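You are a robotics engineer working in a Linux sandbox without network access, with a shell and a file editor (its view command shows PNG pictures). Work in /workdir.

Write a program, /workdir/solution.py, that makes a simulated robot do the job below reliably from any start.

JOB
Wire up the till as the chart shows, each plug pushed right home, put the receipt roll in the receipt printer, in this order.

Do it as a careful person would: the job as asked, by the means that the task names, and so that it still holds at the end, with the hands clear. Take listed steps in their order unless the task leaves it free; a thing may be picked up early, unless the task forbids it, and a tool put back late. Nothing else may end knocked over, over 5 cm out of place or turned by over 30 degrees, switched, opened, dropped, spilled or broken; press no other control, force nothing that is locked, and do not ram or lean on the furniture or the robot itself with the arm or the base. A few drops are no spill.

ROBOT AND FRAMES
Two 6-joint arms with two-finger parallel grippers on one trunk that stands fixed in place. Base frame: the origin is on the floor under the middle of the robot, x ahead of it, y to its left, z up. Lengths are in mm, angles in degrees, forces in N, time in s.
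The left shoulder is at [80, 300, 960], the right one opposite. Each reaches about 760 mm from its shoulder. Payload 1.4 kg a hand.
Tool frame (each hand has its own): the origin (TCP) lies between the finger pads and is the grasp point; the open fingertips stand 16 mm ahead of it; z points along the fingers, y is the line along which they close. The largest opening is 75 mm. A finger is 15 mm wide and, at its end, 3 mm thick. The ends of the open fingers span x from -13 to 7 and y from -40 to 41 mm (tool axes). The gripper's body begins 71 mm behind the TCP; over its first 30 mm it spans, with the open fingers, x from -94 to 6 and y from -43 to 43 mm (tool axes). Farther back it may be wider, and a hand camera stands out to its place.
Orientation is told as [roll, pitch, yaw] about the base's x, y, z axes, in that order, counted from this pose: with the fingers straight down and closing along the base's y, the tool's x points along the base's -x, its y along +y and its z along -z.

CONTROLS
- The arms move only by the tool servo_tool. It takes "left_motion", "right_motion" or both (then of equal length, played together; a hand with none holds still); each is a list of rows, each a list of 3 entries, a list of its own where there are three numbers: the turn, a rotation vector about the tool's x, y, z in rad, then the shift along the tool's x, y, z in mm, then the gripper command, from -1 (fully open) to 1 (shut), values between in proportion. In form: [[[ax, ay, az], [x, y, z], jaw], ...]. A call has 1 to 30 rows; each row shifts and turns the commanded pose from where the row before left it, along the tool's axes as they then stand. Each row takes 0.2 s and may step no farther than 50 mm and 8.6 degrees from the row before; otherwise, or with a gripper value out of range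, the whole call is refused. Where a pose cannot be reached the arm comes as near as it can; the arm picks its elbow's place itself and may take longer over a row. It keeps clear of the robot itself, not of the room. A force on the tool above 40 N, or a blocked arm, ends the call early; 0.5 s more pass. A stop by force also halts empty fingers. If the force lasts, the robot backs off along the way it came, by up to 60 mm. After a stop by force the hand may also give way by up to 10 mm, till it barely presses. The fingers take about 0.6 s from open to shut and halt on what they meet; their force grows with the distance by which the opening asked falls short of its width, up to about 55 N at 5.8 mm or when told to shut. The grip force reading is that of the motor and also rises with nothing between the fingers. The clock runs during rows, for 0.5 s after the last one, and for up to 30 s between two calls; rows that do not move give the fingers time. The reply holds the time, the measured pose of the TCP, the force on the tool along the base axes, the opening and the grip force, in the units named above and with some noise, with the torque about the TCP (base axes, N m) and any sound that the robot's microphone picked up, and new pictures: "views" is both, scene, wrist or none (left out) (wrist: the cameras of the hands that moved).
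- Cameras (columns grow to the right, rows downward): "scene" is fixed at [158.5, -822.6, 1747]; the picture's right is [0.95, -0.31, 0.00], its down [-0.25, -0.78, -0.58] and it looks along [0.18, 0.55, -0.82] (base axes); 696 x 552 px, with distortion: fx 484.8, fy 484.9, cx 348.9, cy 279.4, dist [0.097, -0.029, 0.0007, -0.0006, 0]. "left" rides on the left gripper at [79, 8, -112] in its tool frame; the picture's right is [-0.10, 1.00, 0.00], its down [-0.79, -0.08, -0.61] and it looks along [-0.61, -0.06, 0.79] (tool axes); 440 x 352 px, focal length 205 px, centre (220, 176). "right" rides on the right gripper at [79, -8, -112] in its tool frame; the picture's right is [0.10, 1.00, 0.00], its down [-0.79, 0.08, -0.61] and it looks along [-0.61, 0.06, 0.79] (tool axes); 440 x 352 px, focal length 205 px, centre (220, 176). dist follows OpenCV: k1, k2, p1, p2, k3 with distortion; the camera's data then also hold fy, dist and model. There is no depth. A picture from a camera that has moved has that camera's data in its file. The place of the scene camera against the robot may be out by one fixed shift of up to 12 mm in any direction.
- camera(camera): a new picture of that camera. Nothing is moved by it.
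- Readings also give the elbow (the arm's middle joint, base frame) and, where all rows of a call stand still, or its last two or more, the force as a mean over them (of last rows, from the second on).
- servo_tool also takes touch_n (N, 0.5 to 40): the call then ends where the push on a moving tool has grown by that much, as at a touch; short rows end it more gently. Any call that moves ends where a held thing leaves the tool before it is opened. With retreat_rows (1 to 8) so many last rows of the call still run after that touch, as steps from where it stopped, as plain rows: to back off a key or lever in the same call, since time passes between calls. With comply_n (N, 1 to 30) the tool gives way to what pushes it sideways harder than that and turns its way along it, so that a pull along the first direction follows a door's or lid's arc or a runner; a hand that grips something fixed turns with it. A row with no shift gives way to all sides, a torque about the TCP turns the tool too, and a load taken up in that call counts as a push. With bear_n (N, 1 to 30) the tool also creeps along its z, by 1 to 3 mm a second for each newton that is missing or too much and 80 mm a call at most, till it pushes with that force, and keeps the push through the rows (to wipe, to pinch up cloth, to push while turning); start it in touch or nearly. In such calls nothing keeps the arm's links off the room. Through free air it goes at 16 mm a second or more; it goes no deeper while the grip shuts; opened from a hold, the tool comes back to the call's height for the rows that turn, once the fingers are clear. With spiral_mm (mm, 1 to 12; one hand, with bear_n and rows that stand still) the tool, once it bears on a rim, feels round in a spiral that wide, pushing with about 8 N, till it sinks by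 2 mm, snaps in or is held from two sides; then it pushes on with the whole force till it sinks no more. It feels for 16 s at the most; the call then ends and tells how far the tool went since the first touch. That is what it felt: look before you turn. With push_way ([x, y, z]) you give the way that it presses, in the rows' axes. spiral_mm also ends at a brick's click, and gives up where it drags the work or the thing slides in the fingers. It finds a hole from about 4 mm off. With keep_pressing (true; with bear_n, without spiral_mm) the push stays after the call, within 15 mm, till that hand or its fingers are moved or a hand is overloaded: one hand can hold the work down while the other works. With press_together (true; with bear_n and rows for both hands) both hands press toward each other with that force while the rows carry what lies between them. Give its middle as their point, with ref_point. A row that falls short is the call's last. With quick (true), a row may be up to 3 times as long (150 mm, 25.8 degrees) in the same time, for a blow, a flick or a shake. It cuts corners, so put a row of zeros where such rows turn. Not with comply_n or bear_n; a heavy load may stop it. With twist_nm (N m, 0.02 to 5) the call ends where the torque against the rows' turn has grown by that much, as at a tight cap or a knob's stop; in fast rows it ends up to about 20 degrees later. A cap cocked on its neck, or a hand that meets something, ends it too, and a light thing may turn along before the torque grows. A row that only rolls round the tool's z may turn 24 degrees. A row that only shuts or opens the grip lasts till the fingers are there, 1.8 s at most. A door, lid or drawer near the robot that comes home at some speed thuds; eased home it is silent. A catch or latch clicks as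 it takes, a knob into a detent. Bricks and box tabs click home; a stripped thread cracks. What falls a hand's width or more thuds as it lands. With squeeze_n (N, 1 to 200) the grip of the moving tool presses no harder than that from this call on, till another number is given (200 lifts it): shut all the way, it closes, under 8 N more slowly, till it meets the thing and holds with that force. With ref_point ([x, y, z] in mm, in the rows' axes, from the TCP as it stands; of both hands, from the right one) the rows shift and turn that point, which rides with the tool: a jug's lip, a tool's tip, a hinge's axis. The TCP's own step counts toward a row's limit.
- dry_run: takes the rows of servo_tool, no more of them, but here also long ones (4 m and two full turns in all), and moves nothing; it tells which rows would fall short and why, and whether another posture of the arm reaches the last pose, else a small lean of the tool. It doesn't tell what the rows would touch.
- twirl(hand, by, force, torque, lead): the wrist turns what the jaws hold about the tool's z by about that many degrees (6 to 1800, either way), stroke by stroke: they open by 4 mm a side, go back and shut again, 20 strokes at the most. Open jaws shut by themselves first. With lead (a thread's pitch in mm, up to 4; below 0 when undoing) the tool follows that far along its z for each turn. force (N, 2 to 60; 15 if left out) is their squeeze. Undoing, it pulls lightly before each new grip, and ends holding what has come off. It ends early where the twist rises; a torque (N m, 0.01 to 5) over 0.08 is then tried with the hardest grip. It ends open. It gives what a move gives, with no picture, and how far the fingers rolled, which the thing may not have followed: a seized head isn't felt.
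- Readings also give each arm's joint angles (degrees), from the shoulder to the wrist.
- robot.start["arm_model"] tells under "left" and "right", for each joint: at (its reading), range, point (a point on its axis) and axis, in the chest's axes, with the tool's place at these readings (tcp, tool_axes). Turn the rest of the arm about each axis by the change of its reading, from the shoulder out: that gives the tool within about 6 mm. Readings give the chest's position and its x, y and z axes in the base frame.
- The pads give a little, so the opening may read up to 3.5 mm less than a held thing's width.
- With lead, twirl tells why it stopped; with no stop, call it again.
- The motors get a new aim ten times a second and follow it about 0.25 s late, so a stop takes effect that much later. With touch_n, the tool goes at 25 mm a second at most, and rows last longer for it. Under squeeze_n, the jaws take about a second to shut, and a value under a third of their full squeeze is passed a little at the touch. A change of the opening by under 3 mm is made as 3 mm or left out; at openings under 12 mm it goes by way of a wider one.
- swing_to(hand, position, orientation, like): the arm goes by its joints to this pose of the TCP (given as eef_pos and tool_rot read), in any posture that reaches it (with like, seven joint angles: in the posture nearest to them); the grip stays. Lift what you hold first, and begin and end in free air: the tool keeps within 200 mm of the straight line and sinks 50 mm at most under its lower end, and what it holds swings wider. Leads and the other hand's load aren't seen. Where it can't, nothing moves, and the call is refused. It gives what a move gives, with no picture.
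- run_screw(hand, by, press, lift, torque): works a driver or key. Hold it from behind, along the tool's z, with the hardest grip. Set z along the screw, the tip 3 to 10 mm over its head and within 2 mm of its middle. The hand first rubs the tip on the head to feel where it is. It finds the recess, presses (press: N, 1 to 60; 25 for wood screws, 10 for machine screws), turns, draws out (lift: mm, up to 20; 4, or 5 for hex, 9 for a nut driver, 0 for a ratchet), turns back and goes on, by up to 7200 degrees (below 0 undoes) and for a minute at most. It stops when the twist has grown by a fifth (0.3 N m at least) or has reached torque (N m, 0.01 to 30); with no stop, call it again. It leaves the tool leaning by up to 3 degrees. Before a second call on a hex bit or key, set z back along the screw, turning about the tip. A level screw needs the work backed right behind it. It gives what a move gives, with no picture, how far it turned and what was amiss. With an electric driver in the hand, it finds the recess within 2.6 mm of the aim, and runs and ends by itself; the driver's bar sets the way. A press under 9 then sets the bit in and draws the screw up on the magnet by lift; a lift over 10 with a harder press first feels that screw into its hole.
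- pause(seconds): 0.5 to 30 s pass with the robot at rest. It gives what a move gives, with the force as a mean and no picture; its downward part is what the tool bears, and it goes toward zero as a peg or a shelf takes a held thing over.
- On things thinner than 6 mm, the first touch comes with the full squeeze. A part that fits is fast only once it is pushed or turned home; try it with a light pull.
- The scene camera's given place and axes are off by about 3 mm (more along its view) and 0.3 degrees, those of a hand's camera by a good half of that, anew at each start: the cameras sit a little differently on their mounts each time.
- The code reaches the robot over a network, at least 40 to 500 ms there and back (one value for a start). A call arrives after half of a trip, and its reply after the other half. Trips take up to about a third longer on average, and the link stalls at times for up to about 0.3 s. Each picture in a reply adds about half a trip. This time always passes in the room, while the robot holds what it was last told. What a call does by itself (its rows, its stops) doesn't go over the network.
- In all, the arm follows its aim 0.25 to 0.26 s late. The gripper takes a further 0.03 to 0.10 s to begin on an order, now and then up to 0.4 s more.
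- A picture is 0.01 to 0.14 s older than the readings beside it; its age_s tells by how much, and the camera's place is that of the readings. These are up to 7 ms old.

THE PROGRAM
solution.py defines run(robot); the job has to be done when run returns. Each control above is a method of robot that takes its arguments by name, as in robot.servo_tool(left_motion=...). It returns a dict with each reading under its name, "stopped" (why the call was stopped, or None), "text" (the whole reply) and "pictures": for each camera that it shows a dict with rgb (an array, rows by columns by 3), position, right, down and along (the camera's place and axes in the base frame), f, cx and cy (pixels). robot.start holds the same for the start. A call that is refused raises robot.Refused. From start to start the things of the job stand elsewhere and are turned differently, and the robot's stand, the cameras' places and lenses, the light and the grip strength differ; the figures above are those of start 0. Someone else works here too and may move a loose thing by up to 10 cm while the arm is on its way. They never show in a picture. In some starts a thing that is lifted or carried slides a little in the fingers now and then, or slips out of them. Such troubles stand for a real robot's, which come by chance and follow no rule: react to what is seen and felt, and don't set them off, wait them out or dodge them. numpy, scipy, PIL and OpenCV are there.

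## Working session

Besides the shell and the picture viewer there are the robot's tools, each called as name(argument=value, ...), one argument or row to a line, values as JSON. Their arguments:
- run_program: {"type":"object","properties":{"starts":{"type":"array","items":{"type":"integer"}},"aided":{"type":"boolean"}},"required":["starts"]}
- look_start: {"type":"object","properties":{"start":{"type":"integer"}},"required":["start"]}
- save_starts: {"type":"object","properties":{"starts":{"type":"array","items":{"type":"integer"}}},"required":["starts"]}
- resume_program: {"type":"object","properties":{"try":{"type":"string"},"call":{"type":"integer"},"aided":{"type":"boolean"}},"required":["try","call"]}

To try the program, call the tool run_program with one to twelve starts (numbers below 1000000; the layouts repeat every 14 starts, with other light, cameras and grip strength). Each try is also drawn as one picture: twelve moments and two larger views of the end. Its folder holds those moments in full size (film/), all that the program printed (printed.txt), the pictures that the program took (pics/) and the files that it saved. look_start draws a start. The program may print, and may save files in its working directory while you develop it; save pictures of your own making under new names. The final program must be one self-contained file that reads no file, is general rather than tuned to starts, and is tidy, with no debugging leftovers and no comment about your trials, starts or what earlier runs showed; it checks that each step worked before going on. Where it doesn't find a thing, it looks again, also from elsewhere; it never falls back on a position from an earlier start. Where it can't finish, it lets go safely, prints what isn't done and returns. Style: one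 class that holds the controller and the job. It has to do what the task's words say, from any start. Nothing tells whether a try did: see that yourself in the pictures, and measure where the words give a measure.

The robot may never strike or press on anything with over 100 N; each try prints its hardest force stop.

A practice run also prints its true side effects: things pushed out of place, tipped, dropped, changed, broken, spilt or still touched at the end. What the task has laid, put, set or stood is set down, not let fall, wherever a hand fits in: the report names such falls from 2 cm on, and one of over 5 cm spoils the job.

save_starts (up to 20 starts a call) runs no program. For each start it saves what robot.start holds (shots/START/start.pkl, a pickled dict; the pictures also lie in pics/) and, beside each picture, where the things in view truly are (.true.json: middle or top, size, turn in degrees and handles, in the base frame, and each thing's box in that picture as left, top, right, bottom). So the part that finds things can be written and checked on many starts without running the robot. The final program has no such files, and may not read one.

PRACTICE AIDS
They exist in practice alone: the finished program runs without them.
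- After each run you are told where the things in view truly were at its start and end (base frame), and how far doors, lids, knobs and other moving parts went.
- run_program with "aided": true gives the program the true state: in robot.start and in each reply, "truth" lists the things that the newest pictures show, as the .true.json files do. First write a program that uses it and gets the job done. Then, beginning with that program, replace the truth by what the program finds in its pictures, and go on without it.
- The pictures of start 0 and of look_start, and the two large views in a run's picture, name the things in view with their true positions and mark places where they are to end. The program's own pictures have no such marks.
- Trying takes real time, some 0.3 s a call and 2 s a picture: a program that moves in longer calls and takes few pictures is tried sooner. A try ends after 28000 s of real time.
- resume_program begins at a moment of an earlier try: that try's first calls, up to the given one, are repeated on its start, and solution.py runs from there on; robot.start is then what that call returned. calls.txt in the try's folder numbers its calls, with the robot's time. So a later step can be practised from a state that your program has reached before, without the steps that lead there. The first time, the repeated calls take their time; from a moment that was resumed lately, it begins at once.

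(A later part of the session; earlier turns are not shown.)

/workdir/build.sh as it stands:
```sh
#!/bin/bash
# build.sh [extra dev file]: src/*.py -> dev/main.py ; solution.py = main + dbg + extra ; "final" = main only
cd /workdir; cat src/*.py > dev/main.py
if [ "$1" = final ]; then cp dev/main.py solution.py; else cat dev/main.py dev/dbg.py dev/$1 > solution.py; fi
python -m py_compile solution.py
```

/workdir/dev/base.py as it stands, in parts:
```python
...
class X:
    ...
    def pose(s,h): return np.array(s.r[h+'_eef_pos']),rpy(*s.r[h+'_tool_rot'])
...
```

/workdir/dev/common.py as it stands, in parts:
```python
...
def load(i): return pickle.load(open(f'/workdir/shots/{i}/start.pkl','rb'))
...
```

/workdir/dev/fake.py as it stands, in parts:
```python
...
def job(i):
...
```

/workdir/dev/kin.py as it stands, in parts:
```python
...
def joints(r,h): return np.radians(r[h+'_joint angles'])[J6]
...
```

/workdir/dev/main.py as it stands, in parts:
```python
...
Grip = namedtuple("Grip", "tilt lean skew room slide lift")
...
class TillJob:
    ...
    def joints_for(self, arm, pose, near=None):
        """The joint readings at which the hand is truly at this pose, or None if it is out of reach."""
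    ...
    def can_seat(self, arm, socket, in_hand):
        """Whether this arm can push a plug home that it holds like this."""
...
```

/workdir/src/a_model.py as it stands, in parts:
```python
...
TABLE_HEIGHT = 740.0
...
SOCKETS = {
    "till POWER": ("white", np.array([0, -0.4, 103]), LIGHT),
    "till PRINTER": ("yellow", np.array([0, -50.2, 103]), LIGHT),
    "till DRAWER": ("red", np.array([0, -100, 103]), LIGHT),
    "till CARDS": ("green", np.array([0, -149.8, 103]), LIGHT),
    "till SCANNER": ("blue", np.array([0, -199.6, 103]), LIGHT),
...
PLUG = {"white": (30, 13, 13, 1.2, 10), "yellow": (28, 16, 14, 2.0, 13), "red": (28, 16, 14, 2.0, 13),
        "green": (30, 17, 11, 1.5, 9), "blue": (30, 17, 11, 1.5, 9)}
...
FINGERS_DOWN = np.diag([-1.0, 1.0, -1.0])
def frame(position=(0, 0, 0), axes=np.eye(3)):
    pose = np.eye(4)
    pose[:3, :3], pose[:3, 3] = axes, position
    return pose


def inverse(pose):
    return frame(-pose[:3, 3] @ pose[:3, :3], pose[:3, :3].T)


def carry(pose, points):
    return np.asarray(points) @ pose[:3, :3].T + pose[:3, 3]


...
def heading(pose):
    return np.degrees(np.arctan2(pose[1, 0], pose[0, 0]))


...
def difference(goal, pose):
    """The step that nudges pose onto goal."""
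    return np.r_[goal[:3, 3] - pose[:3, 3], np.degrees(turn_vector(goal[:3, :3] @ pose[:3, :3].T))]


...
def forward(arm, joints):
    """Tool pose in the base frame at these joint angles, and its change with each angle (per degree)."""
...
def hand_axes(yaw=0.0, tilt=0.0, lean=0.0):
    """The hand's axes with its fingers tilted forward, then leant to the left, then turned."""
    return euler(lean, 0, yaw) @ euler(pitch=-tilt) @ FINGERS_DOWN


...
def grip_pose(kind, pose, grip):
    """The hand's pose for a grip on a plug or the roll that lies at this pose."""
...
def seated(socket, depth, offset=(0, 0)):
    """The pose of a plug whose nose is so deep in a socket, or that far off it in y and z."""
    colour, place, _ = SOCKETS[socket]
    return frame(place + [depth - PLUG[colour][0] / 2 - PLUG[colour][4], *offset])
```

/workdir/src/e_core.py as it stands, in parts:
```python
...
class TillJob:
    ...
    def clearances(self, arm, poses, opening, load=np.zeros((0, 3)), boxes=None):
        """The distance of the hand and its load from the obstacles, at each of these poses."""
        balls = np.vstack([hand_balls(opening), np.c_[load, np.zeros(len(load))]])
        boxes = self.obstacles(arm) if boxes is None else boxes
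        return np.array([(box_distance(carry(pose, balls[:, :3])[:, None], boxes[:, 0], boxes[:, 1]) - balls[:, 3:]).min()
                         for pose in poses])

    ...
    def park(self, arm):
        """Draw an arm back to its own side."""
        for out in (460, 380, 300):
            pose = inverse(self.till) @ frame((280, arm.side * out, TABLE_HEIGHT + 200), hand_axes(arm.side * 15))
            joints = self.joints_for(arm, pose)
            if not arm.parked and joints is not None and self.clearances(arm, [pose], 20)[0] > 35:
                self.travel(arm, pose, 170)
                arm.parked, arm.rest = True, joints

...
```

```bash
wrap('plan_shift',None,lambda s,r,*a:say('SHIFT',r[0].name,tuple(r[1]),p3(r[2])))
wrap('recover',lambda s,why:say('SETBACK',why,[a.width for a in s.arms]))
wrap('pick',None,lambda s,r,x,arm,thing,grip:say('  picked',p3(thing.pose),'w',arm.width,'prior',pose6(frame(axes=hand_axes(0,47))@s.in_hand(arm))))
_sock=[None]
wrap('push_home',lambda s,arm,socket,at:(_sock.__setitem__(0,socket),say('  aligned',s.nose(arm,socket))),lambda s,r,x,arm,socket,at:say('HOME' if r else 'MISSED',socket))
wrap('press',None,lambda s,r,x,arm,goal,force:say('  press',force,s.nose(arm,_sock[0])) if arm.held and _sock[0] else 0)
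def run(robot):
    j=TillJob(Rec(robot)); t=_time.time()
    try: (experiment if 'experiment' in globals() else TillJob.run)(j)
    except BaseException: say(_tb.format_exc()); raise
    finally: say('END',j.reply['time'],'real %.0f'%(_time.time()-t),'cpu %.0f'%_time.process_time(),dict(j.setbacks)); dump()
E
: > dev/none.py; ./build.sh none.py
cat > dev/fake.py <<'E'
"planning check without the simulator: true plug poses, nominal arms"
from t3 import *; import sys
def job(i):
    s=load(i); j=TillJob(SimpleNamespace(start=s)); j.rough=j.till=true_station(i)
    j.plugs=[SimpleNamespace(kind=c,pose=p,socket=None,share=1,fresh=True) for c,p in tplugs(i)]
    j.roll=SimpleNamespace(kind='roll',pose=frame((-45.8,325.3,29)))
    def follow(arm,poses,pace=30):
        for p in poses: arm.joints=j.joints_for(arm,p,arm.joints)
    j.follow=follow
    for a in j.arms: a.ready=True; a.opening=a.width=3; j.park(a)
    return j
if __name__=='__main__':
  for i in range(14):
    j=job(i); t=time.time(); out=[]
    for p in j.plugs:
        for so in SOCKETS:
            if SOCKETS[so][0]==p.kind:
                pl=j.plan_grip(p,p.pose,so)
                if not pl:
                    try: r=j.plan_shift(p,so); out.append('   %s %s %s -> %s %s %s'%(so,p.pose[:2,3].round(),round(heading(p.pose)),r[0].name,tuple(r[1]),(*r[2][:2,3].round().tolist(),round(heading(r[2])))))
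                    except Setback as e: out.append('   FAIL %s %s %s'%(so,p.pose[:2,3].round(),round(heading(p.pose))))
    print(i,len(j.plugs),[(a.parked,j.hand(a)[:2,3].round()) for a in j.arms],round(time.time()-t,1)); print('\n'.join(out))
E
cd dev && OMP_NUM_THREADS=1 python fake.py
```

```text
0 10 [(False, array([-148.,  401.])), (True, array([-266., -360.]))] 21.3
   till PRINTER [-34.  -2.] -88 -> right (0, -18, 180, 22, 0, 0) (-80.0, -2.0, -58)
   till PRINTER [-104.  337.] 111 -> left (20, 0, 180, 12, 0, 0) (-130.0, 277.0, 111)
   receipt printer [-104.  337.] 111 -> left (20, 0, 180, 12, 0, 0) (-130.0, 337.0, 81)
   till SCANNER [ -25. -106.] 90 -> right (0, -18, 0, 12, 0, 0) (-80.0, -106.0, 90)
   scanner [ -25. -106.] 90 -> right (0, -18, 0, 12, 0, 0) (-80.0, -106.0, 90)
   till SCANNER [ -25. -456.] -90 -> right (0, 18, 0, 12, 0, 0) (-80.0, -456.0, -90)
   scanner [ -25. -456.] -90 -> right (0, 18, 0, 12, 0, 0) (-80.0, -456.0, -90)
1 10 [(False, array([-99., 405.])), (True, array([-216., -360.]))] 3.4
   till PRINTER [-46. 405.] 83 -> left (35, 0, 0, 22, 0, 0) (-80.0, 435.0, 83)
2 10 [(True, array([-216.,  380.])), (True, array([-216., -460.]))] 3.1
   till DRAWER [ -17. -517.] -87 -> right (20, 10, 0, 22, 0, 0) (-80.0, -517.0, -87)
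   cash drawer [ -17. -517.] -87 -> right (20, 10, 0, 22, 0, 0) (-80.0, -517.0, -87)
3 10 [(True, array([-216.,  380.])), (True, array([-216., -460.]))] 2.4

4 10 [(True, array([-266.,  350.])), (True, array([-266., -410.]))] 3.5
   till PRINTER [-23. 413.] 88 -> left (20, 0, 0, 22, 0, 0) (-130.0, 413.0, 88)
5 10 [(False, array([-98., 401.])), (True, array([-216., -360.]))] 8.5
   till PRINTER [-117.  359.] 100 -> left (20, 0, 0, 22, 0, 0) (-105.0, 359.0, 70)
6 10 [(True, array([-216.,  350.])), (True, array([-216., -410.]))] 2.9

7 10 [(False, array([-99., 400.])), (True, array([-216., -360.]))] 3.2

8 10 [(True, array([-216.,  380.])), (True, array([-216., -460.]))] 3.3
   till DRAWER [ -29. -466.] -87 -> right (20, 18, 0, 22, 0, 0) (-80.0, -466.0, -87)
   cash drawer [ -29. -466.] -87 -> right (20, 18, 0, 22, 0, 0) (-80.0, -466.0, -87)
9 10 [(True, array([-73., 127.])), (True, array([-723., -524.]))] 201.6
   till DRAWER [ -71. -108.] 90 -> left (0, 0, 180, 22, 0, 0) (-105.0, -108.0, 30)
   cash drawer [ -71. -108.] 90 -> left (0, 0, 180, 22, 0, 0) (-105.0, -108.0, 30)
   till CARDS [-180.  -62.] 95 -> left (20, 0, 180, 22, 0, 0) (-180.0, -62.0, 35)
   card reader [-180.  -62.] 95 -> left (20, 0, 180, 22, 0, 0) (-180.0, -62.0, 35)
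   till SCANNER [-111. -181.] 79 -> left (0, 0, 180, 22, 0, 0) (-105.0, -181.0, 19)
   FAIL scanner [-111. -181.] 79
   till SCANNER [-179. -524.] -101 -> right (35, 26, 0, 22, 0, 0) (-180.0, -434.0, -41)
   FAIL scanner [-179. -524.] -101
10 10 [(True, array([-266.,  350.])), (True, array([-266., -410.]))] 5.8
   till DRAWER [  -2. -534.] -81 -> right (20, 10, 0, 22, 0, 0) (-80.0, -534.0, -81)
   cash drawer [  -2. -534.] -81 -> right (20, 10, 0, 22, 0, 0) (-80.0, -534.0, -81)
11 10 [(True, array([-216.,  330.])), (True, array([-216., -510.]))] 1.1

12 10 [(True, array([-216.,  330.])), (True, array([-216., -510.]))] 1.2

13 10 [(True, array([-216.,  350.])), (True, array([-216., -410.]))] 11.0
   till PRINTER [ -28. -146.] -90 -> right (20, -18, 180, 22, 0, 0) (-80.0, -116.0, -90)
   receipt printer [ -28. -146.] -90 -> right (20, -18, 180, 22, 0, 0) (-80.0, -146.0, -90)
   till PRINTER [-26. 204.] 90 -> left (0, -10, 0, 12, 0, 0) (-80.0, 204.0, 90)
   receipt printer [-26. 204.] 90 -> left (0, -10, 0, 12, 0, 0) (-80.0, 204.0, 90)
   till DRAWER [  -2. -532.] -80 -> right (20, 10, 0, 22, 0, 0) (-80.0, -532.0, -80)
   cash drawer [  -2. -532.] -80 -> right (20, 10, 0, 22, 0, 0) (-80.0, -532.0, -80)
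```

```bash
cd /workdir/dev && OMP_NUM_THREADS=1 python -c "
from fake import *
j=job(9)
for so in ('scanner','card reader','cash drawer','till SCANNER','power supply'):
  c=SOCKETS[so][0]; P=frame((0,0,PLUG[c][2]/2))
  for a in j.arms:
    out=[]
    for tilt in (34,41,47,52,57,62,68):
        G=inverse(grip_pose(c,P,Grip(tilt,0,0,0,0,0)))@P; h=seated(so,PLUG[c][4])@inverse(G); q=j.joints_for(a,h)
        out.append((tilt,j.can_seat(a,so,G),None if q is None else q.round().astype(int).tolist()))
    print(so,a.name,[o if so=='scanner' else o[1] for o in out])
print(j.arms[0].limits, [carry(inverse(j.till),a.points[0]) for a in j.arms])
for a in j.arms:
  q=a.joints.copy(); T=[]
  for e in range(100,176,5): q[2]=e; T.append(np.linalg.norm(carry(forward(a,np.r_[q[:3],0,90,0])[0],(-43,0,-240))-a.points[1]))
print(np.round(T))
print([(p.kind,p.pose[:2,3].round(),round(heading(p.pose))) for p in j.plugs])
"
```

```text
scanner left [(34, False, None), (41, False, None), (47, False, None), (52, False, None), (57, False, None), (62, False, None), (68, False, None)]
scanner right [(34, False, None), (41, False, None), (47, False, None), (52, False, None), (57, False, None), (62, False, None), (68, False, None)]
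card reader left [np.False_, np.True_, np.True_, np.True_, np.True_, np.True_, np.True_]
card reader right [False, False, False, False, False, False, False]
cash drawer left [np.False_, np.True_, np.True_, np.True_, np.True_, np.True_, np.True_]
cash drawer right [False, False, False, False, False, False, False]
till SCANNER left [np.False_, np.True_, np.True_, np.True_, np.True_, np.True_, np.True_]
till SCANNER right [False, False, False, False, False, False, False]
power supply left [np.False_, np.True_, np.True_, False, False, False, False]
power supply right [False, False, False, False, False, False, False]
[[-148.  -88.    2.  -88.    2. -118.]
 [ 173.  118.  175.   88.  178.  118.]] [array([-341.51,  169.44,  179.  ]), array([-765.78, -254.83,  179.  ])]
[379. 363. 347. 330. 312. 294. 275. 256. 236. 216. 195. 174. 153. 131. 110.  88.]
[('white', array([-128.,  -89.]), -101), ('white', array([-34., 248.]), 75), ('yellow', array([-34., -50.]), -77), ('yellow', array([-114.,  289.]), 100), ('red', array([ -71., -108.]), 90), ('red', array([ -73., -458.]), -90), ('green', array([-180.,  -62.]), 95), ('green', array([-149., -410.]), -85), ('blue', array([-111., -181.]), 79), ('blue', array([-179., -524.]), -101)]
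```

```bash
cd /workdir/dev && OMP_NUM_THREADS=1 python -c "
from fake import *
j=job(9); so='scanner'; c='blue'; P=frame((0,0,PLUG[c][2]/2)); rng=np.random.default_rng(0)
from scipy.optimize import least_squares
for a in j.arms:
  for skew in (0,180):
    for tilt in (20,34,41,47,52,57,62,68,75,85):
        G=inverse(grip_pose(c,P,Grip(tilt*(1 if skew==0 else -1),0,skew,0,0,0)))@P; h=j.till@seated(so,PLUG[c][4])@inverse(G)
        best=None
        for k in range(5):
            r=least_squares(lambda q:difference(h,forward(a,q)[0])*[1,1,1,3,3,3],rng.uniform(a.limits[0]*.5+20,a.limits[1]*.5+20),bounds=(a.limits[0],a.limits[1]))
            if best is None or r.cost<best.cost-1e-6: best=r
        if skew==0 or best.cost<200: print(a.name,skew,tilt,np.sqrt(2*best.cost).round(1),best.x.round(),best.fun.round())
"; python - <<'E'
import json
for c in ('scene',):
  for t in json.load(open(f'/workdir/shots/9/pics/000_{c}.true.json'))['things']: print(t['name'],t['centre'],t['yaw'])
E
```

```text
left 0 20 67.5 [ 17.  84.  14.  54. 107.  58.] [ 37. -13.   4.  14.  52.   8.]
left 0 34 51.0 [ 20.  85.  14.  50. 119.  55.] [ 27. -12.   2.  11.  37.  15.]
left 0 41 43.4 [ 22.  86.  14.  47. 126.  54.] [ 23. -11.   2.   9.  30.  16.]
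left 0 47 37.1 [ 23.  87.  14.  44. 131.  52.] [ 19. -10.   1.   7.  24.  16.]
left 0 52 32.2 [ 24.  88.  14.  41. 136.  51.] [16. -9.  1.  6. 20. 16.]
left 0 57 27.4 [ 25.  89.  14.  38. 140.  49.] [13. -8.  0.  4. 16. 15.]
left 0 62 22.8 [ 26.  91.  14.  34. 145.  47.] [11. -7. -0.  3. 12. 14.]
left 0 68 17.4 [ 27.  92.  14.  28. 150.  43.] [ 8. -5. -0.  2.  9. 11.]
left 0 75 11.4 [ 29.  95.  14.  18. 156.  36.] [ 6. -4. -1.  0.  5.  8.]
left 0 85 5.2 [ 30. 101.  14.  -7. 163.  17.] [ 3. -2. -1.  1.  1.  3.]
right 0 20 117.6 [ 33.  88.  14.  29.  86. -11.] [ 65.  42.   3. -49.  74.   3.]
right 0 34 86.1 [32. 89. 14. 23. 84. -9.] [ 51.  31.   1. -34.  52.   5.]
right 0 41 70.9 [32. 90. 14. 19. 82. -9.] [ 43.  27.  -0. -27.  41.   6.]
right 0 47 58.4 [32. 91. 14. 16. 81. -8.] [ 37.  22.  -1. -21.  33.   6.]
right 0 52 48.4 [31. 92. 14. 13. 81. -7.] [ 31.  19.  -1. -17.  26.   5.]
right 0 57 38.8 [31. 93. 14.  9. 80. -7.] [ 26.  16.  -2. -13.  20.   5.]
right 0 62 29.9 [31. 94. 14.  5. 79. -6.] [21. 12. -2. -9. 14.  4.]
right 0 68 20.3 [30. 96. 14. -0. 78. -5.] [15.  9. -2. -5.  9.  3.]
right 0 75 11.3 [30. 98. 14. -8. 76. -4.] [ 9.  5. -1. -2.  4.  2.]
right 0 85 4.8 [ 30. 102.  14. -21.  75.  -1.] [ 4.  2. -1.  0.  0.  1.]Traceback (most recent call last):
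  File "<stdin>", line 3, in <module>
KeyError: 'yaw'
```

View /workdir/shots/9/pics/000_scene.png

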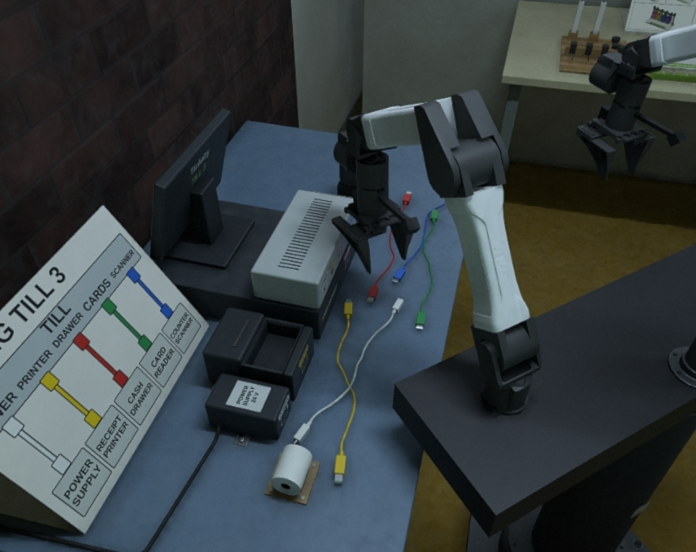

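```bash
cd /workdir && python - <<'E'
p='src/e_core.py'; s=open(p).read()
s=s.replace('''        for out in (460, 380, 300):
            pose = inverse(self.till) @ frame((280, arm.side * out, TABLE_HEIGHT + 200), hand_axes(arm.side * 15))
''','''        for out in (460, 380, 320, 260):
            pose = inverse(self.till) @ frame((280, arm.side * out, TABLE_HEIGHT + 200), FINGERS_DOWN)
''').replace("self.clearances(arm, [pose], 20)[0] > 35","self.clearances(arm, [pose], 20)[0] > 20")
open(p,'w').write(s)
E
./build.sh none.py
```

```text
(no output)
```

run_program(
  starts=[8,3],
  aided=true,
)

```text
start 8: the program ran to its end; ended at 1555 s after 778 calls; force stops 5, the hardest at 70 N; side effects: none; picture: runs/011_start8/film.png
truly, at the start (base frame, mm): white lead middle [306.0, 188.0, 743.0]; white plug middle [312.0, 15.0, 746.0], turned -178.0 degrees; white plug middle [301.0, 362.0, 746.0], turned 2.0 degrees; yellow lead middle [376.0, 136.0, 743.0]; yellow plug middle [365.0, -39.0, 747.0], turned 176.0 degrees; yellow plug middle [388.0, 311.0, 747.0], turned -4.0 degrees; red lead middle [458.0, -291.0, 743.0]; red plug middle [450.0, -116.0, 747.0], turned 3.0 degrees; red plug middle [467.0, -466.0, 747.0], turned -177.0 degrees; green lead middle [309.0, -271.0, 743.0]; green plug middle [299.0, -97.0, 745.0], turned 3.0 degrees; green plug middle [319.0, -444.0, 745.0], turned -177.0 degrees; blue lead middle [372.0, -287.0, 743.0]; blue plug middle [360.0, -114.0, 745.0], turned 4.0 degrees; blue plug middle [383.0, -460.0, 745.0], turned -176.0 degrees; receipt roll middle [450.0, 325.0, 769.0], turned 0.0 degrees
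truly, at the end (base frame, mm): white lead middle [412.0, 118.0, 796.0]; white plug middle [479.0, 0.0, 843.0], turned -90.0 degrees; white plug middle [479.0, 235.0, 770.0], turned -89.0 degrees; yellow lead middle [394.0, 53.0, 758.0]; yellow plug middle [468.0, -77.0, 749.0], turned -121.0 degrees; yellow plug middle [481.0, 130.0, 780.0], turned -90.0 degrees; red lead middle [391.0, -207.0, 786.0]; red plug middle [469.0, -250.0, 753.0], turned 99.0 degrees; red plug middle [414.0, -112.0, 750.0], turned -15.0 degrees; green lead middle [394.0, -227.0, 784.0]; green plug middle [478.0, -305.0, 780.0], turned -91.0 degrees; green plug middle [409.0, -163.0, 751.0], turned 129.0 degrees; blue lead middle [405.0, -152.0, 778.0]; blue plug middle [434.0, -60.0, 746.0], turned 26.0 degrees; blue plug middle [478.0, -201.0, 842.0], turned -86.0 degrees; receipt roll middle [450.0, 325.0, 769.0], turned 0.0 degrees

start 3: the program ran to its end; ended at 2384 s after 960 calls; force stops 1, the hardest at 40 N; side effects: none; picture: runs/011_start3/film.png
truly, at the start (base frame, mm): white lead middle [395.0, 59.0, 743.0]; white plug middle [404.0, -112.0, 746.0], turned 177.0 degrees; white plug middle [395.0, 229.0, 747.0], turned -9.0 degrees; yellow lead middle [382.0, 196.0, 743.0]; yellow plug middle [390.0, 20.0, 748.0], turned -179.0 degrees; yellow plug middle [357.0, 371.0, 747.0], turned 10.0 degrees; red lead middle [443.0, -370.0, 743.0]; red plug middle [447.0, -195.0, 747.0], turned -1.0 degrees; red plug middle [439.0, -546.0, 747.0], turned 179.0 degrees; green lead middle [310.0, -366.0, 743.0]; green plug middle [325.0, -194.0, 745.0], turned -5.0 degrees; green plug middle [294.0, -539.0, 745.0], turned 175.0 degrees; blue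 lead middle [350.0, -282.0, 743.0]; blue plug middle [320.0, -110.0, 745.0], turned 5.0 degrees; blue plug middle [350.0, -455.0, 745.0], turned -175.0 degrees; receipt roll middle [450.0, 325.0, 769.0], turned 0.0 degrees
truly, at the end (base frame, mm): white lead middle [415.0, 22.0, 772.0]; white plug middle [475.0, 0.0, 844.0], turned -91.0 degrees; white plug middle [360.0, 141.0, 747.0], turned -77.0 degrees; yellow lead middle [404.0, 47.0, 787.0]; yellow plug middle [479.0, -50.0, 844.0], turned -91.0 degrees; yellow plug middle [480.0, 130.0, 780.0], turned -90.0 degrees; red lead middle [404.0, -274.0, 762.0]; red plug middle [480.0, -247.0, 748.0], turned -66.0 degrees; red plug middle [397.0, -165.0, 748.0], turned -83.0 degrees; green lead middle [392.0, -230.0, 808.0]; green plug middle [478.0, -150.0, 843.0], turned -90.0 degrees; green plug middle [478.0, -305.0, 780.0], turned -89.0 degrees; blue lead middle [421.0, -308.0, 798.0]; blue plug middle [478.0, -414.0, 780.0], turned -91.0 degrees; blue plug middle [478.0, -202.0, 843.0], turned -86.0 degrees; receipt roll middle [450.0, 325.0, 769.0], turned 0.0 degrees
```

```bash
cd /workdir/runs/011_start8 && cat > /workdir/dev/brief.sh <<'E'
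#!/bin/bash
# brief.sh run : one line per step
grep -v -E '^ *[0-9]+   (look|table|press)' /workdir/runs/$1/dbg.txt | grep -v 'False) \|heard: snap' | sed -E 's/ +/ /g' | awk '/WORK|END/{printf "\n"} {printf "%s |", $0}' | sed -E 's/\| [0-9]+ (aligned|HOME|MISSED)/| \1/g; s/prior \[[^]]*\]//g' | cut -c1-${2:-330}; echo
E
chmod +x /workdir/dev/brief.sh; /workdir/dev/brief.sh 011_start8
```

```text
 21 WORK card reader ('(-195 -95 5 / 93)', True) (3.5, 'right', (47, 0, 0, 22, 0, 0)) | 34 picked (-196 -96 6 / 93) w 16.00  | aligned [-3.2 -0.3 -0.1] | 53 !! ['stopped in row 10 (right hand): the arm was blocked; the commanded pose is now the measured one'] | 54 !! ['stopped in row 10 (right hand): the arm was blocked; the com
 74 WORK scanner ('(-134 -112 5 / 93)', True) (5.0, 'right', (47, 0, 0, 22, 0, 0)) | 86 picked (-135 -113 6 / 93) w 15.80  | aligned [-3.6 0.1 0.3] | HOME scanner |
 114 WORK receipt printer ('(-106 311 7 / 85)', True) (3.5, 'left', (47, 0, 0, 22, 0, 0)) | 127 picked (-110 309 6 / 87) w 15.20  | aligned [-4.4 0.2 -0.3] | HOME receipt printer |
 156 WORK power supply ('(-191 365 6 / 86)', True) (2.1, 'left', (47, 0, 0, 22, 0, 0)) | 169 picked (-197 362 6 / 92) w 12.00  | aligned [-3.1 0.1 0.4] | HOME power supply |
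 199 WORK cash drawer ('(-44 -119 7 / 93)', True) (12.5, 'right', (41, -9, 0, 22, 0, 0)) | 208 picked (-45 -116 8 / 92) w 14.80  | aligned [-3.9 -0.3 -0.1] | MISSED cash drawer | aligned [-4.1 0.4 -0.4] | MISSED cash drawer | aligned [-3.5 1.5 -0.7] | MISSED cash drawer | aligned [-4.9 -1.6 -0.1] | MISSED cash drawer | aligned [
 338 WORK cash drawer ('(-63 -142 7 / 23)', True) (7.3, 'right', (47, 0, 0, 22, 0, 0)) | 340 SETBACK a red plug is not where it was [25.8, 37.6] |
 342 WORK cash drawer ('(-64 -142 7 / 23)', True) (8.5, 'right', (47, 0, 0, 22, 0, 0)) | 344 SETBACK a red plug is not where it was [25.8, 38.0] |
 346 WORK cash drawer ('(-64 -142 7 / 23)', True) (9.9, 'right', (47, -9, 0, 22, 0, 0)) | 348 SETBACK a red plug is not where it was [25.8, 38.2] |
 350 WORK cash drawer ('(-63 -142 7 / 24)', True) (9.1, 'right', (47, 0, 0, 12, 0, 0)) | 352 SETBACK a red plug is not where it was [25.8, 28.4] |
 354 WORK till SCANNER ('(-83 -526 6 / -17)', True) (5.5, 'right', (47, 0, 0, 22, 0, 0)) | 356 SETBACK a blue plug is not where it was [25.8, 38.8] |
 356 WORK till CARDS ('(-179 -525 7 / -77)', True) (6.3, 'right', (47, 0, 0, 22, 0, 0)) | 366 picked (-177 -525 7 / -76) w 16.00  | aligned [-4.8 0.3 -0.1] | HOME till CARDS |
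 384 WORK till PRINTER ('(-127 -80 7 / -51)', True) (8.0, 'right', (47, 0, 0, 22, 0, 0)) | 398 picked (-126 -82 8 / -53) w 15.20  | aligned [-5.6 -0.2 -0.3] | HOME till PRINTER |
 418 WORK till DRAWER ('(-65 -410 7 / -54)', True) (13.2, 'right', (41, 0, 0, 12, -4, 0)) | 435 picked (-65 -411 8 / -56) w 15.20  | 437 !! ['heard: pop'] | aligned [-4.1 -0.2 -0.5] | MISSED till DRAWER | aligned [-3.7 0.0 -0.1] | MISSED till DRAWER | aligned [-4.1 0.7 -1.2] | MISSED till DRAWER | aligned [-4.0 -0.8 1.3] | MISSE
 577 WORK till POWER ('(-183 2 6 / -80)', True) (11.8, 'left', (47, 0, 0, 22, 0, 0)) | 588 picked (-184 -0 7 / -84) w 12.00  | aligned [-4.1 -0.3 -0.0] | MISSED till POWER | aligned [-4.6 -0.1 -0.5] | MISSED till POWER | aligned [-2.4 1.4 -1.2] | HOME till POWER |
 649 WORK till DRAWER ('(-31 -161 6 / 53)', True) (19.0, 'right', (47, -9, -12, 22, 0, 0)) | 664 !! ['stopped in row 3 (right hand): the force on the tool passed its limit at 50 N (the readings are from after the stop); the commanded pose is now the measured one'] | 668 SETBACK the fingers missed a red plug [25.8, 13.0] | 669 !!
 670 WORK cash drawer ('(-32 -163 7 / 55)', True) None | 670 SETBACK a red plug lies out of reach [25.8, 27.0] |
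 670 WORK till DRAWER ('(-32 -163 7 / 55)', True) (17.2, 'right', (47, -9, 12, 22, 0, 0)) | 672 SETBACK a red plug is not where it was [25.8, 38.0] |
 672 WORK till SCANNER ('(-159 -291 5 / -124)', True) None | 672 SHIFT right (20, 0, 180, 22, 0, 0) (-130 -321 6 / -94) | 674 SETBACK a blue plug is not where it was [25.8, 38.0] |
 676 WORK till DRAWER ('(-32 -163 7 / 55)', True) (11.0, 'right', (47, -9, 0, 22, 0, 0)) | 678 SETBACK a red plug is not where it was [25.8, 38.0] | 679 !! ['heard: pop'] |
 680 WORK cash drawer ('(-32 -163 7 / 55)', True) None | 680 SETBACK a red plug lies out of reach [25.8, 3.6] |
 680 WORK till DRAWER ('(-87 -116 7 / -32)', True) (7.1, 'right', (47, 0, 0, 22, 0, 0)) | 682 SETBACK a red plug is not where it was [25.8, 37.6] |
 682 WORK till SCANNER ('(-49 -52 5 / 103)', True) None | 682 SHIFT left (20, 26, 180, 22, 0, 4.5) (-130 -142 6 / 103) | 687 !! ['stopped in row 4 (left hand): the force on the tool passed its limit at 49 N (the readings are from after the stop); the commanded pose is now the measured one'] | 689 !! ['heard: pop', 'stopped in ro
 695 WORK till SCANNER ('(-149 -329 5 / -102)', True) (9.1, 'right', (41, 0, 12, 22, 0, 0)) | 707 picked (-150 -330 6 / -102) w 16.00  | aligned [-3.9 -0.5 0.1] | 725 !! ['stopped in row 10 (right hand): the arm was blocked; the commanded pose is now the measured one'] | 726 !! ['stopped in row 10 (right hand): the arm was block
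 755 WORK till DRAWER ('(-27 -245 7 / 30)', True) (14.6, 'right', (47, 0, 0, 12, 0, 0)) | 769 SETBACK the fingers missed a red plug [38.8, 19.2] |
 771 WORK till DRAWER ('(-23 -244 9 / 15)', True) (7.1, 'right', (47, 0, 0, 22, 0, 0)) | 773 SETBACK a red plug is not where it was [38.8, 38.2] |
 775 WORK till DRAWER ('(-23 -244 9 / 15)', True) (10.9, 'right', (47, 0, 0, 12, 0, 0)) | 777 SETBACK a red plug is not where it was [38.8, 27.6] |
 778 END 1554.60 real 1220 cpu 90 {'cash drawer': 8.0, 'red': 15, 'till SCANNER': 4.0, 'blue': 3, 'till DRAWER': 8} |
```

View /workdir/runs/011_start8/film.png

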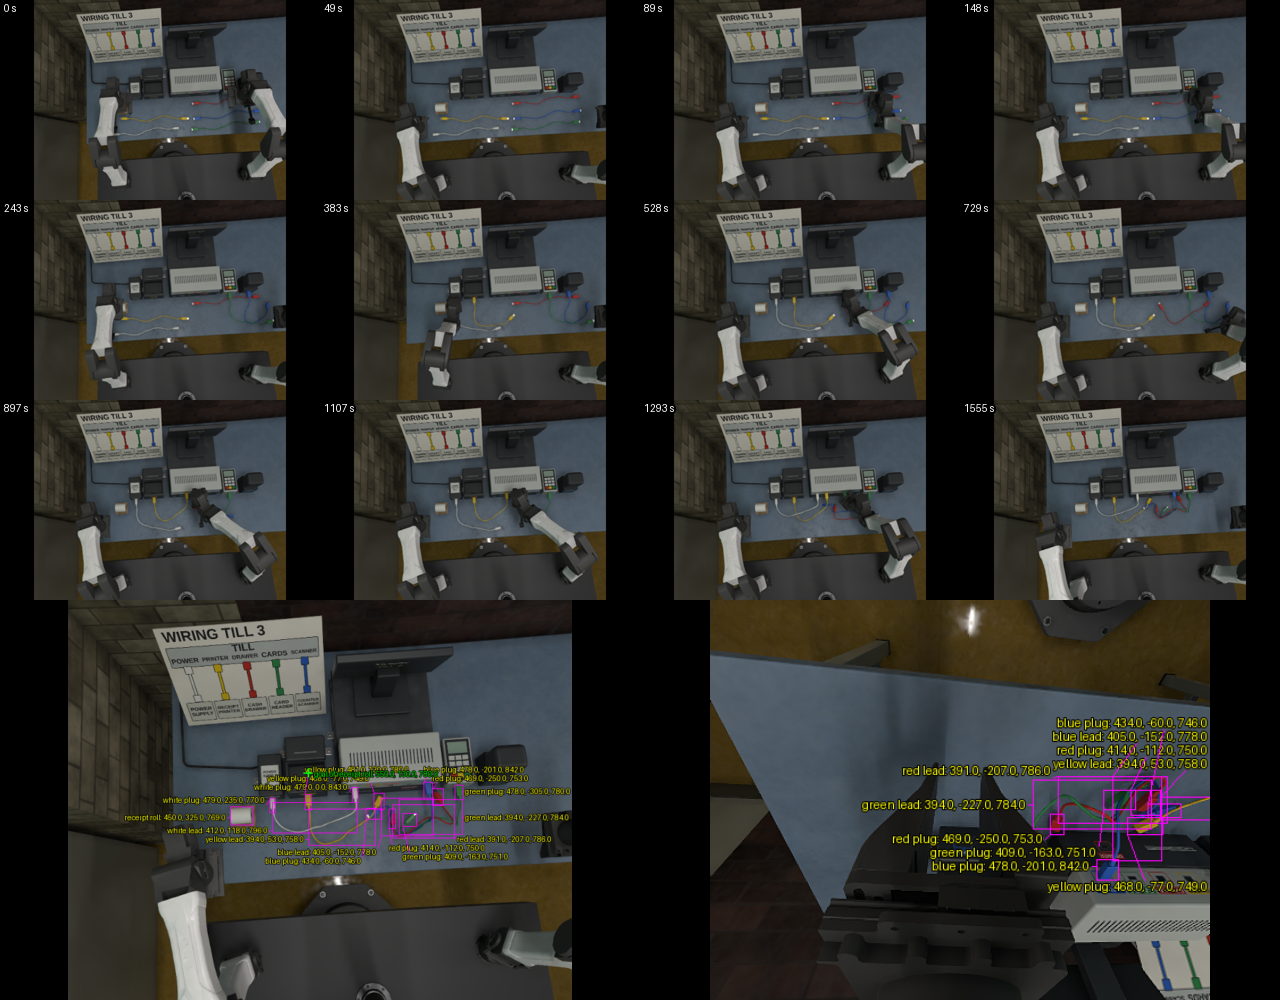

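```bash
cd /workdir/runs/011_start8 && awk '$1>=199 && $1<=262 || $1>=430 && $1<=480' dbg.txt | grep -v 'press -' | cut -c1-170; /workdir/dev/brief.sh 011_start3 260 | head -32
```

```text
 199   look r marks 4 [-110.1 -115.7 166.1 0.7 -1.0 1.6] corr [-0.2 1.5 -0.6]
 199   table y(-126 -80 7 / -51)0.9 w(-184 4 6 / -79)0.9 r(-44 -119 7 / 93)0.8 b(-112 -462 6 / -86)0.6? g(-176 -446 6 / -87)0.6? r(-27 -468 7 / -87)0.6? roll (-43 325 29 
 199 WORK cash drawer ('(-44 -119 7 / 93)', True) (12.5, 'right', (41, -9, 0, 22, 0, 0))
 201   look r marks 4 [-59.7 -124.8 117.0 -12.4 -39.4 100.7] corr [0.5 -1.5 -0.2]
 204   look r marks 1 [-46.1 -119.2 44.1 -11.7 -40.1 100.7] corr [-0.4 1.1 -0.2]
 208   picked (-45 -116 8 / 92) w 14.80 prior [5.4 -0.0 -13.3 -0.0 -5.9 0.0]
 209   look r marks 1 [-45.4 -119.9 21.6 -11.9 -40.6 100.6] corr [0.5 0.3 0.1] held 0.91 [5.2 1.5 -13.3 0.1 -6.0 -0.2]
 211   look r marks 2 [-72.1 -167.0 47.7 -1.4 -40.1 1.3] corr [0.2 -1.2 -0.2] held 0.91 [5.2 1.0 -13.5 0.0 -6.0 -0.2]
 214   look r marks 2 [-40.2 -160.6 46.3 -0.2 -41.3 0.8] corr [-0.3 0.8 -0.8] held 0.83 [5.2 0.8 -13.1 0.0 -6.0 -0.2]
 220   look r marks 3 [-36.9 -160.8 52.7 0.0 -40.7 0.5] corr [-0.3 0.4 -0.3] held 0.85 [5.1 0.9 -12.9 -0.0 -5.9 -0.2]
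 228   aligned [-3.9 -0.3 -0.1]
 229   press 1.50 [0.3 1.5 3.1]
 230   press 8 [0.7 0.9 2.2]
 231   press 15 [0.5 1.6 1.0]
 232   press 20 [0.8 1.2 0.9]
 232 MISSED cash drawer
 236   look r marks 2 [-42.3 -163.3 44.6 -0.0 -41.0 -0.0] corr [0.2 -1.3 -0.0] held 0.85 [5.2 0.9 -12.9 -0.0 -6.0 -0.2]
 243   look r marks 5 [-33.6 -159.3 57.0 0.6 -41.4 0.2] corr [-0.2 1.4 0.7] held 0.91 [5.1 1.0 -12.9 -0.0 -6.0 -0.2]
 248   aligned [-4.1 0.4 -0.4]
 249   press 1.50 [0.5 1.8 1.6]
 250   press 8 [0.8 1.5 0.2]
 251   press 15 [0.6 1.5 0.1]
 252   press 20 [1.0 1.0 0.3]
 252 MISSED cash drawer
 256   look r marks 2 [-43.3 -163.5 44.2 -0.2 -40.7 0.1] corr [-0.7 -1.1 -0.8] held 0.87 [5.2 0.9 -13.0 -0.0 -6.0 -0.2]
 259   look r marks 3 [-36.0 -160.5 52.0 0.0 -41.1 -0.1] corr [0.0 -0.4 -0.1] held 0.87 [5.1 0.9 -13.0 -0.0 -5.9 -0.2]
 435   picked (-65 -411 8 / -56) w 15.20 prior [6.6 -0.0 -9.2 -0.0 -5.7 0.0]
 436   look r marks 1 [-64.0 -403.8 18.3 1.2 -41.6 -56.7] corr [0.2 -0.7 0.6] held 0.71 [6.6 1.0 -10.3 -0.0 -5.7 -0.2]
 437 !! ['heard: pop']
 438   look r marks 6 [-73.2 -103.2 107.3 -1.4 -41.4 0.9] corr [0.0 0.3 0.2] held 0.50 [6.5 -1.2 -7.7 0.0 -5.7 -0.1]
 442   look r marks 7 [-44.2 -98.5 101.6 -0.1 -41.0 0.1] corr [-0.3 0.0 -0.6] held 0.53 [6.6 -1.1 -8.5 0.0 -5.7 -0.1]
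 447   look r marks 6 [-37.7 -97.9 112.5 0.4 -41.1 0.1] corr [0.5 0.4 1.0] held 0.33 [6.8 -0.8 -10.6 0.0 -5.7 0.2]
 460   aligned [-4.1 -0.2 -0.5]
 461   press 1.50 [3.3 2.9 7.4]
 462   press 8 [3.7 2.7 6.1]
 462 MISSED till DRAWER
 469   look r marks 7 [-45.4 -101.8 105.9 -0.2 -41.1 -0.2] corr [0.5 -1.9 -1.0] held 0.49 [6.8 0.5 -10.8 0.0 -5.7 0.1]
 472   look r marks 6 [-39.0 -98.2 115.0 0.1 -41.3 -0.0] corr [-0.4 1.9 0.6] held 0.47 [6.8 0.4 -10.4 0.0 -5.7 0.1]
 477   aligned [-3.7 0.0 -0.1]
 478   press 1.50 [2.8 -0.3 2.2]
 479   press 8 [6.9 -0.3 -0.1]
 480   press 15 [10.7 -0.4 -0.1]

 23 WORK card reader ('(-202 -541 6 / -95)', True) (4.1, 'right', (47, 0, 0, 22, 0, 0)) | 35 picked (-201 -542 9 / -96) w 15.80  | aligned [-4.3 -0.2 0.1] | HOME card reader |
 56 WORK scanner ('(-173 -108 6 / 97)', True) (5.5, 'right', (47, 0, 0, 22, 0, 0)) | 65 picked (-175 -107 6 / 97) w 15.80  | aligned [-3.8 0.3 -0.2] | MISSED scanner | aligned [-4.3 -0.5 -0.0] | MISSED scanner | aligned [-4.5 0.8 -0.9] | HOME scanner |
 127 WORK cash drawer ('(-56 -547 7 / -90)', True) (9.8, 'right', (47, 0, 12, 22, 0, 0)) | 138 picked (-56 -547 9 / -92) w 15.00  | aligned [-4.8 -0.5 -0.1] | MISSED cash drawer | aligned [-5.3 0.5 -0.0] | 175 !! ['stopped in row 10 (right hand): the force on 
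 266 WORK power supply ('(-91 -113 6 / -93)', True) (9.9, 'left', (47, 0, 0, 22, 0, 0)) | 276 SETBACK a white plug is not where it was [35.1, 4.0] |
 280 WORK receipt printer ('(-137 372 7 / 99)', True) (7.6, 'left', (47, 0, 0, 22, 0, 0)) | 292 picked (-141 373 8 / 100) w 14.80  | aligned [-3.8 0.5 -0.3] | HOME receipt printer |
 319 WORK cash drawer ('(-79 -158 7 / 16)', True) (7.7, 'right', (47, 0, 0, 22, -4, 0)) | 321 SETBACK a red plug is not where it was [28.9, 37.8] |
 321 WORK power supply ('(-89 -112 6 / -88)', True) (13.7, 'left', (47, 0, 0, 22, 0, 0)) | 328 SETBACK a white plug is not where it was [35.0, 37.8] |
 333 WORK cash drawer ('(-79 -158 7 / 16)', True) (8.4, 'right', (47, 0, 0, 22, -4, 0)) | 335 SETBACK a red plug is not where it was [48.8, 37.8] |
 335 WORK power supply ('(-89 -112 6 / -86)', True) (14.2, 'left', (41, 0, 0, 22, -4, 0)) | 344 SETBACK a white plug is not where it was [35.0, 37.8] |
 349 WORK cash drawer ('(-78 -159 7 / 14)', True) (9.3, 'right', (41, 0, 0, 22, 0, 0)) | 351 SETBACK a red plug is not where it was [48.8, 37.4] |
 351 WORK power supply ('(-91 -114 6 / -92)', True) (16.3, 'left', (47, 0, 0, 22, 0, 4.5)) | 358 SETBACK a white plug is not where it was [35.0, 37.4] |
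 363 WORK cash drawer ('(-78 -159 7 / 14)', True) (5.3, 'right', (47, 0, 0, 22, 0, 0)) | 365 SETBACK a red plug is not where it was [48.8, 38.2] |
 365 WORK power supply ('(-91 -113 6 / -92)', True) (12.0, 'left', (47, 0, 0, 12, 0, 0)) | 375 SETBACK a white plug is not where it was [24.9, 38.2] |
 380 WORK till SCANNER ('(-151 -482 6 / -106)', True) (4.7, 'right', (47, 0, 0, 22, 0, 0)) | 392 picked (-154 -485 7 / -106) w 15.80  | aligned [-4.2 -0.1 0.5] | HOME till SCANNER |
 413 WORK cash drawer ('(-92 -173 7 / 18)', True) (5.8, 'right', (47, 0, 0, 22, 0, 0)) | 428 SETBACK the fingers missed a red plug [39.0, 13.1] |
 430 WORK till DRAWER ('(-87 -170 7 / 18)', True) (7.6, 'right', (41, 0, 0, 22, 0, 0)) | 443 SETBACK the fingers missed a red plug [39.0, 13.1] |
 447 WORK till CARDS ('(-204 -154 5 / 72)', True) (6.5, 'right', (47, 0, 0, 22, 0, 0)) | 462 picked (-205 -151 5 / 73) w 15.60  | aligned [-5.1 -0.1 -0.0] | MISSED till CARDS | aligned [-4.5 -0.1 -0.1] | MISSED till CARDS | aligned [-4.1 1.4 -1.4] | MISSED til
 573 WORK power supply ('(-91 -114 6 / -93)', True) (12.0, 'left', (47, 0, 0, 12, 0, 0)) | 579 SETBACK a white plug is not where it was [24.9, 3.2] |
 581 WORK till PRINTER ('(-84 8 7 / -78)', True) (12.9, 'left', (47, 0, 0, 22, 0, 0)) | 583 SETBACK a yellow plug is not where it was [39.0, 3.2] |
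 586 WORK till POWER ('(-91 -114 6 / -92)', True) (15.9, 'left', (47, 0, 0, 12, 0, 0)) | 596 SETBACK a white plug is not where it was [24.9, 3.2] |
 598 WORK till CARDS ('(-79 -199 5 / 4)', True) (12.0, 'right', (47, 0, 0, 12, 0, 0)) | 614 picked (-79 -198 8 / 1) w 15.80  | aligned [-3.0 0.1 0.1] | HOME till CARDS |
 643 WORK till POWER ('(-89 -113 6 / -86)', True) (14.5, 'left', (47, 0, 0, 22, 0, 0)) | 649 SETBACK a white plug is not where it was [35.0, 3.4] |
 654 WORK power supply ('(-88 -113 6 / -86)', True) (12.1, 'left', (47, 0, 0, 22, 0, 0)) | 660 SETBACK a white plug is not where it was [35.0, 3.4] |
 662 WORK till PRINTER ('(-84 8 7 / -77)', True) (15.3, 'left', (47, 0, 0, 22, -4, 0)) | 664 SETBACK a yellow plug is not where it was [37.8, 3.4] |
 667 WORK till DRAWER ('(-93 -171 7 / 23)', True) (18.9, 'right', (41, 0, 0, 22, 0, 4.5)) | 677 SETBACK the fingers missed a red plug [37.8, 12.9] |
 679 WORK power supply ('(-91 -114 6 / -92)', True) (11.3, 'left', (47, 0, 0, 22, 0, 0)) | 688 SETBACK a white plug is not where it was [35.0, 27.0] |
 690 WORK till PRINTER ('(-84 8 7 / -78)', True) (14.1, 'left', (47, 0, 0, 22, -4, 0)) | 692 SETBACK a yellow plug is not where it was [37.8, 27.0] |
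 695 WORK till POWER ('(-91 -114 6 / -92)', True) (15.9, 'left', (41, 0, 0, 22, 0, 0)) | 706 picked (-92 -115 6 / -94) w 12.20  | aligned [-4.4 -0.3 0.0] | MISSED till POWER | aligned [-3.6 0.3 -0.2] | HOME till POWER |
 763 WORK cash drawer ('(-14 -248 7 / 60)', True) None | 763 SETBACK a red plug lies out of reach [26.0, 2.1] |
 763 WORK till PRINTER ('(-87 -39 7 / -76)', True) (18.4, 'left', (47, 0, 0, 22, 0, 0)) | 781 picked (-83 -44 9 / -77) w 14.60  | aligned [-4.0 -0.1 -0.3] | MISSED till PRINTER | aligned [-4.0 0.5 -1.0] | MISSED till PRINTER | aligned [-3.8 1.0 -0.9] | MISSED 
 899 WORK till DRAWER ('(-93 -168 7 / 29)', True) (18.7, 'right', (41, 0, -12, 12, 0, 0)) | 909 SETBACK the fingers missed a red plug [28.7, 13.1] |
```

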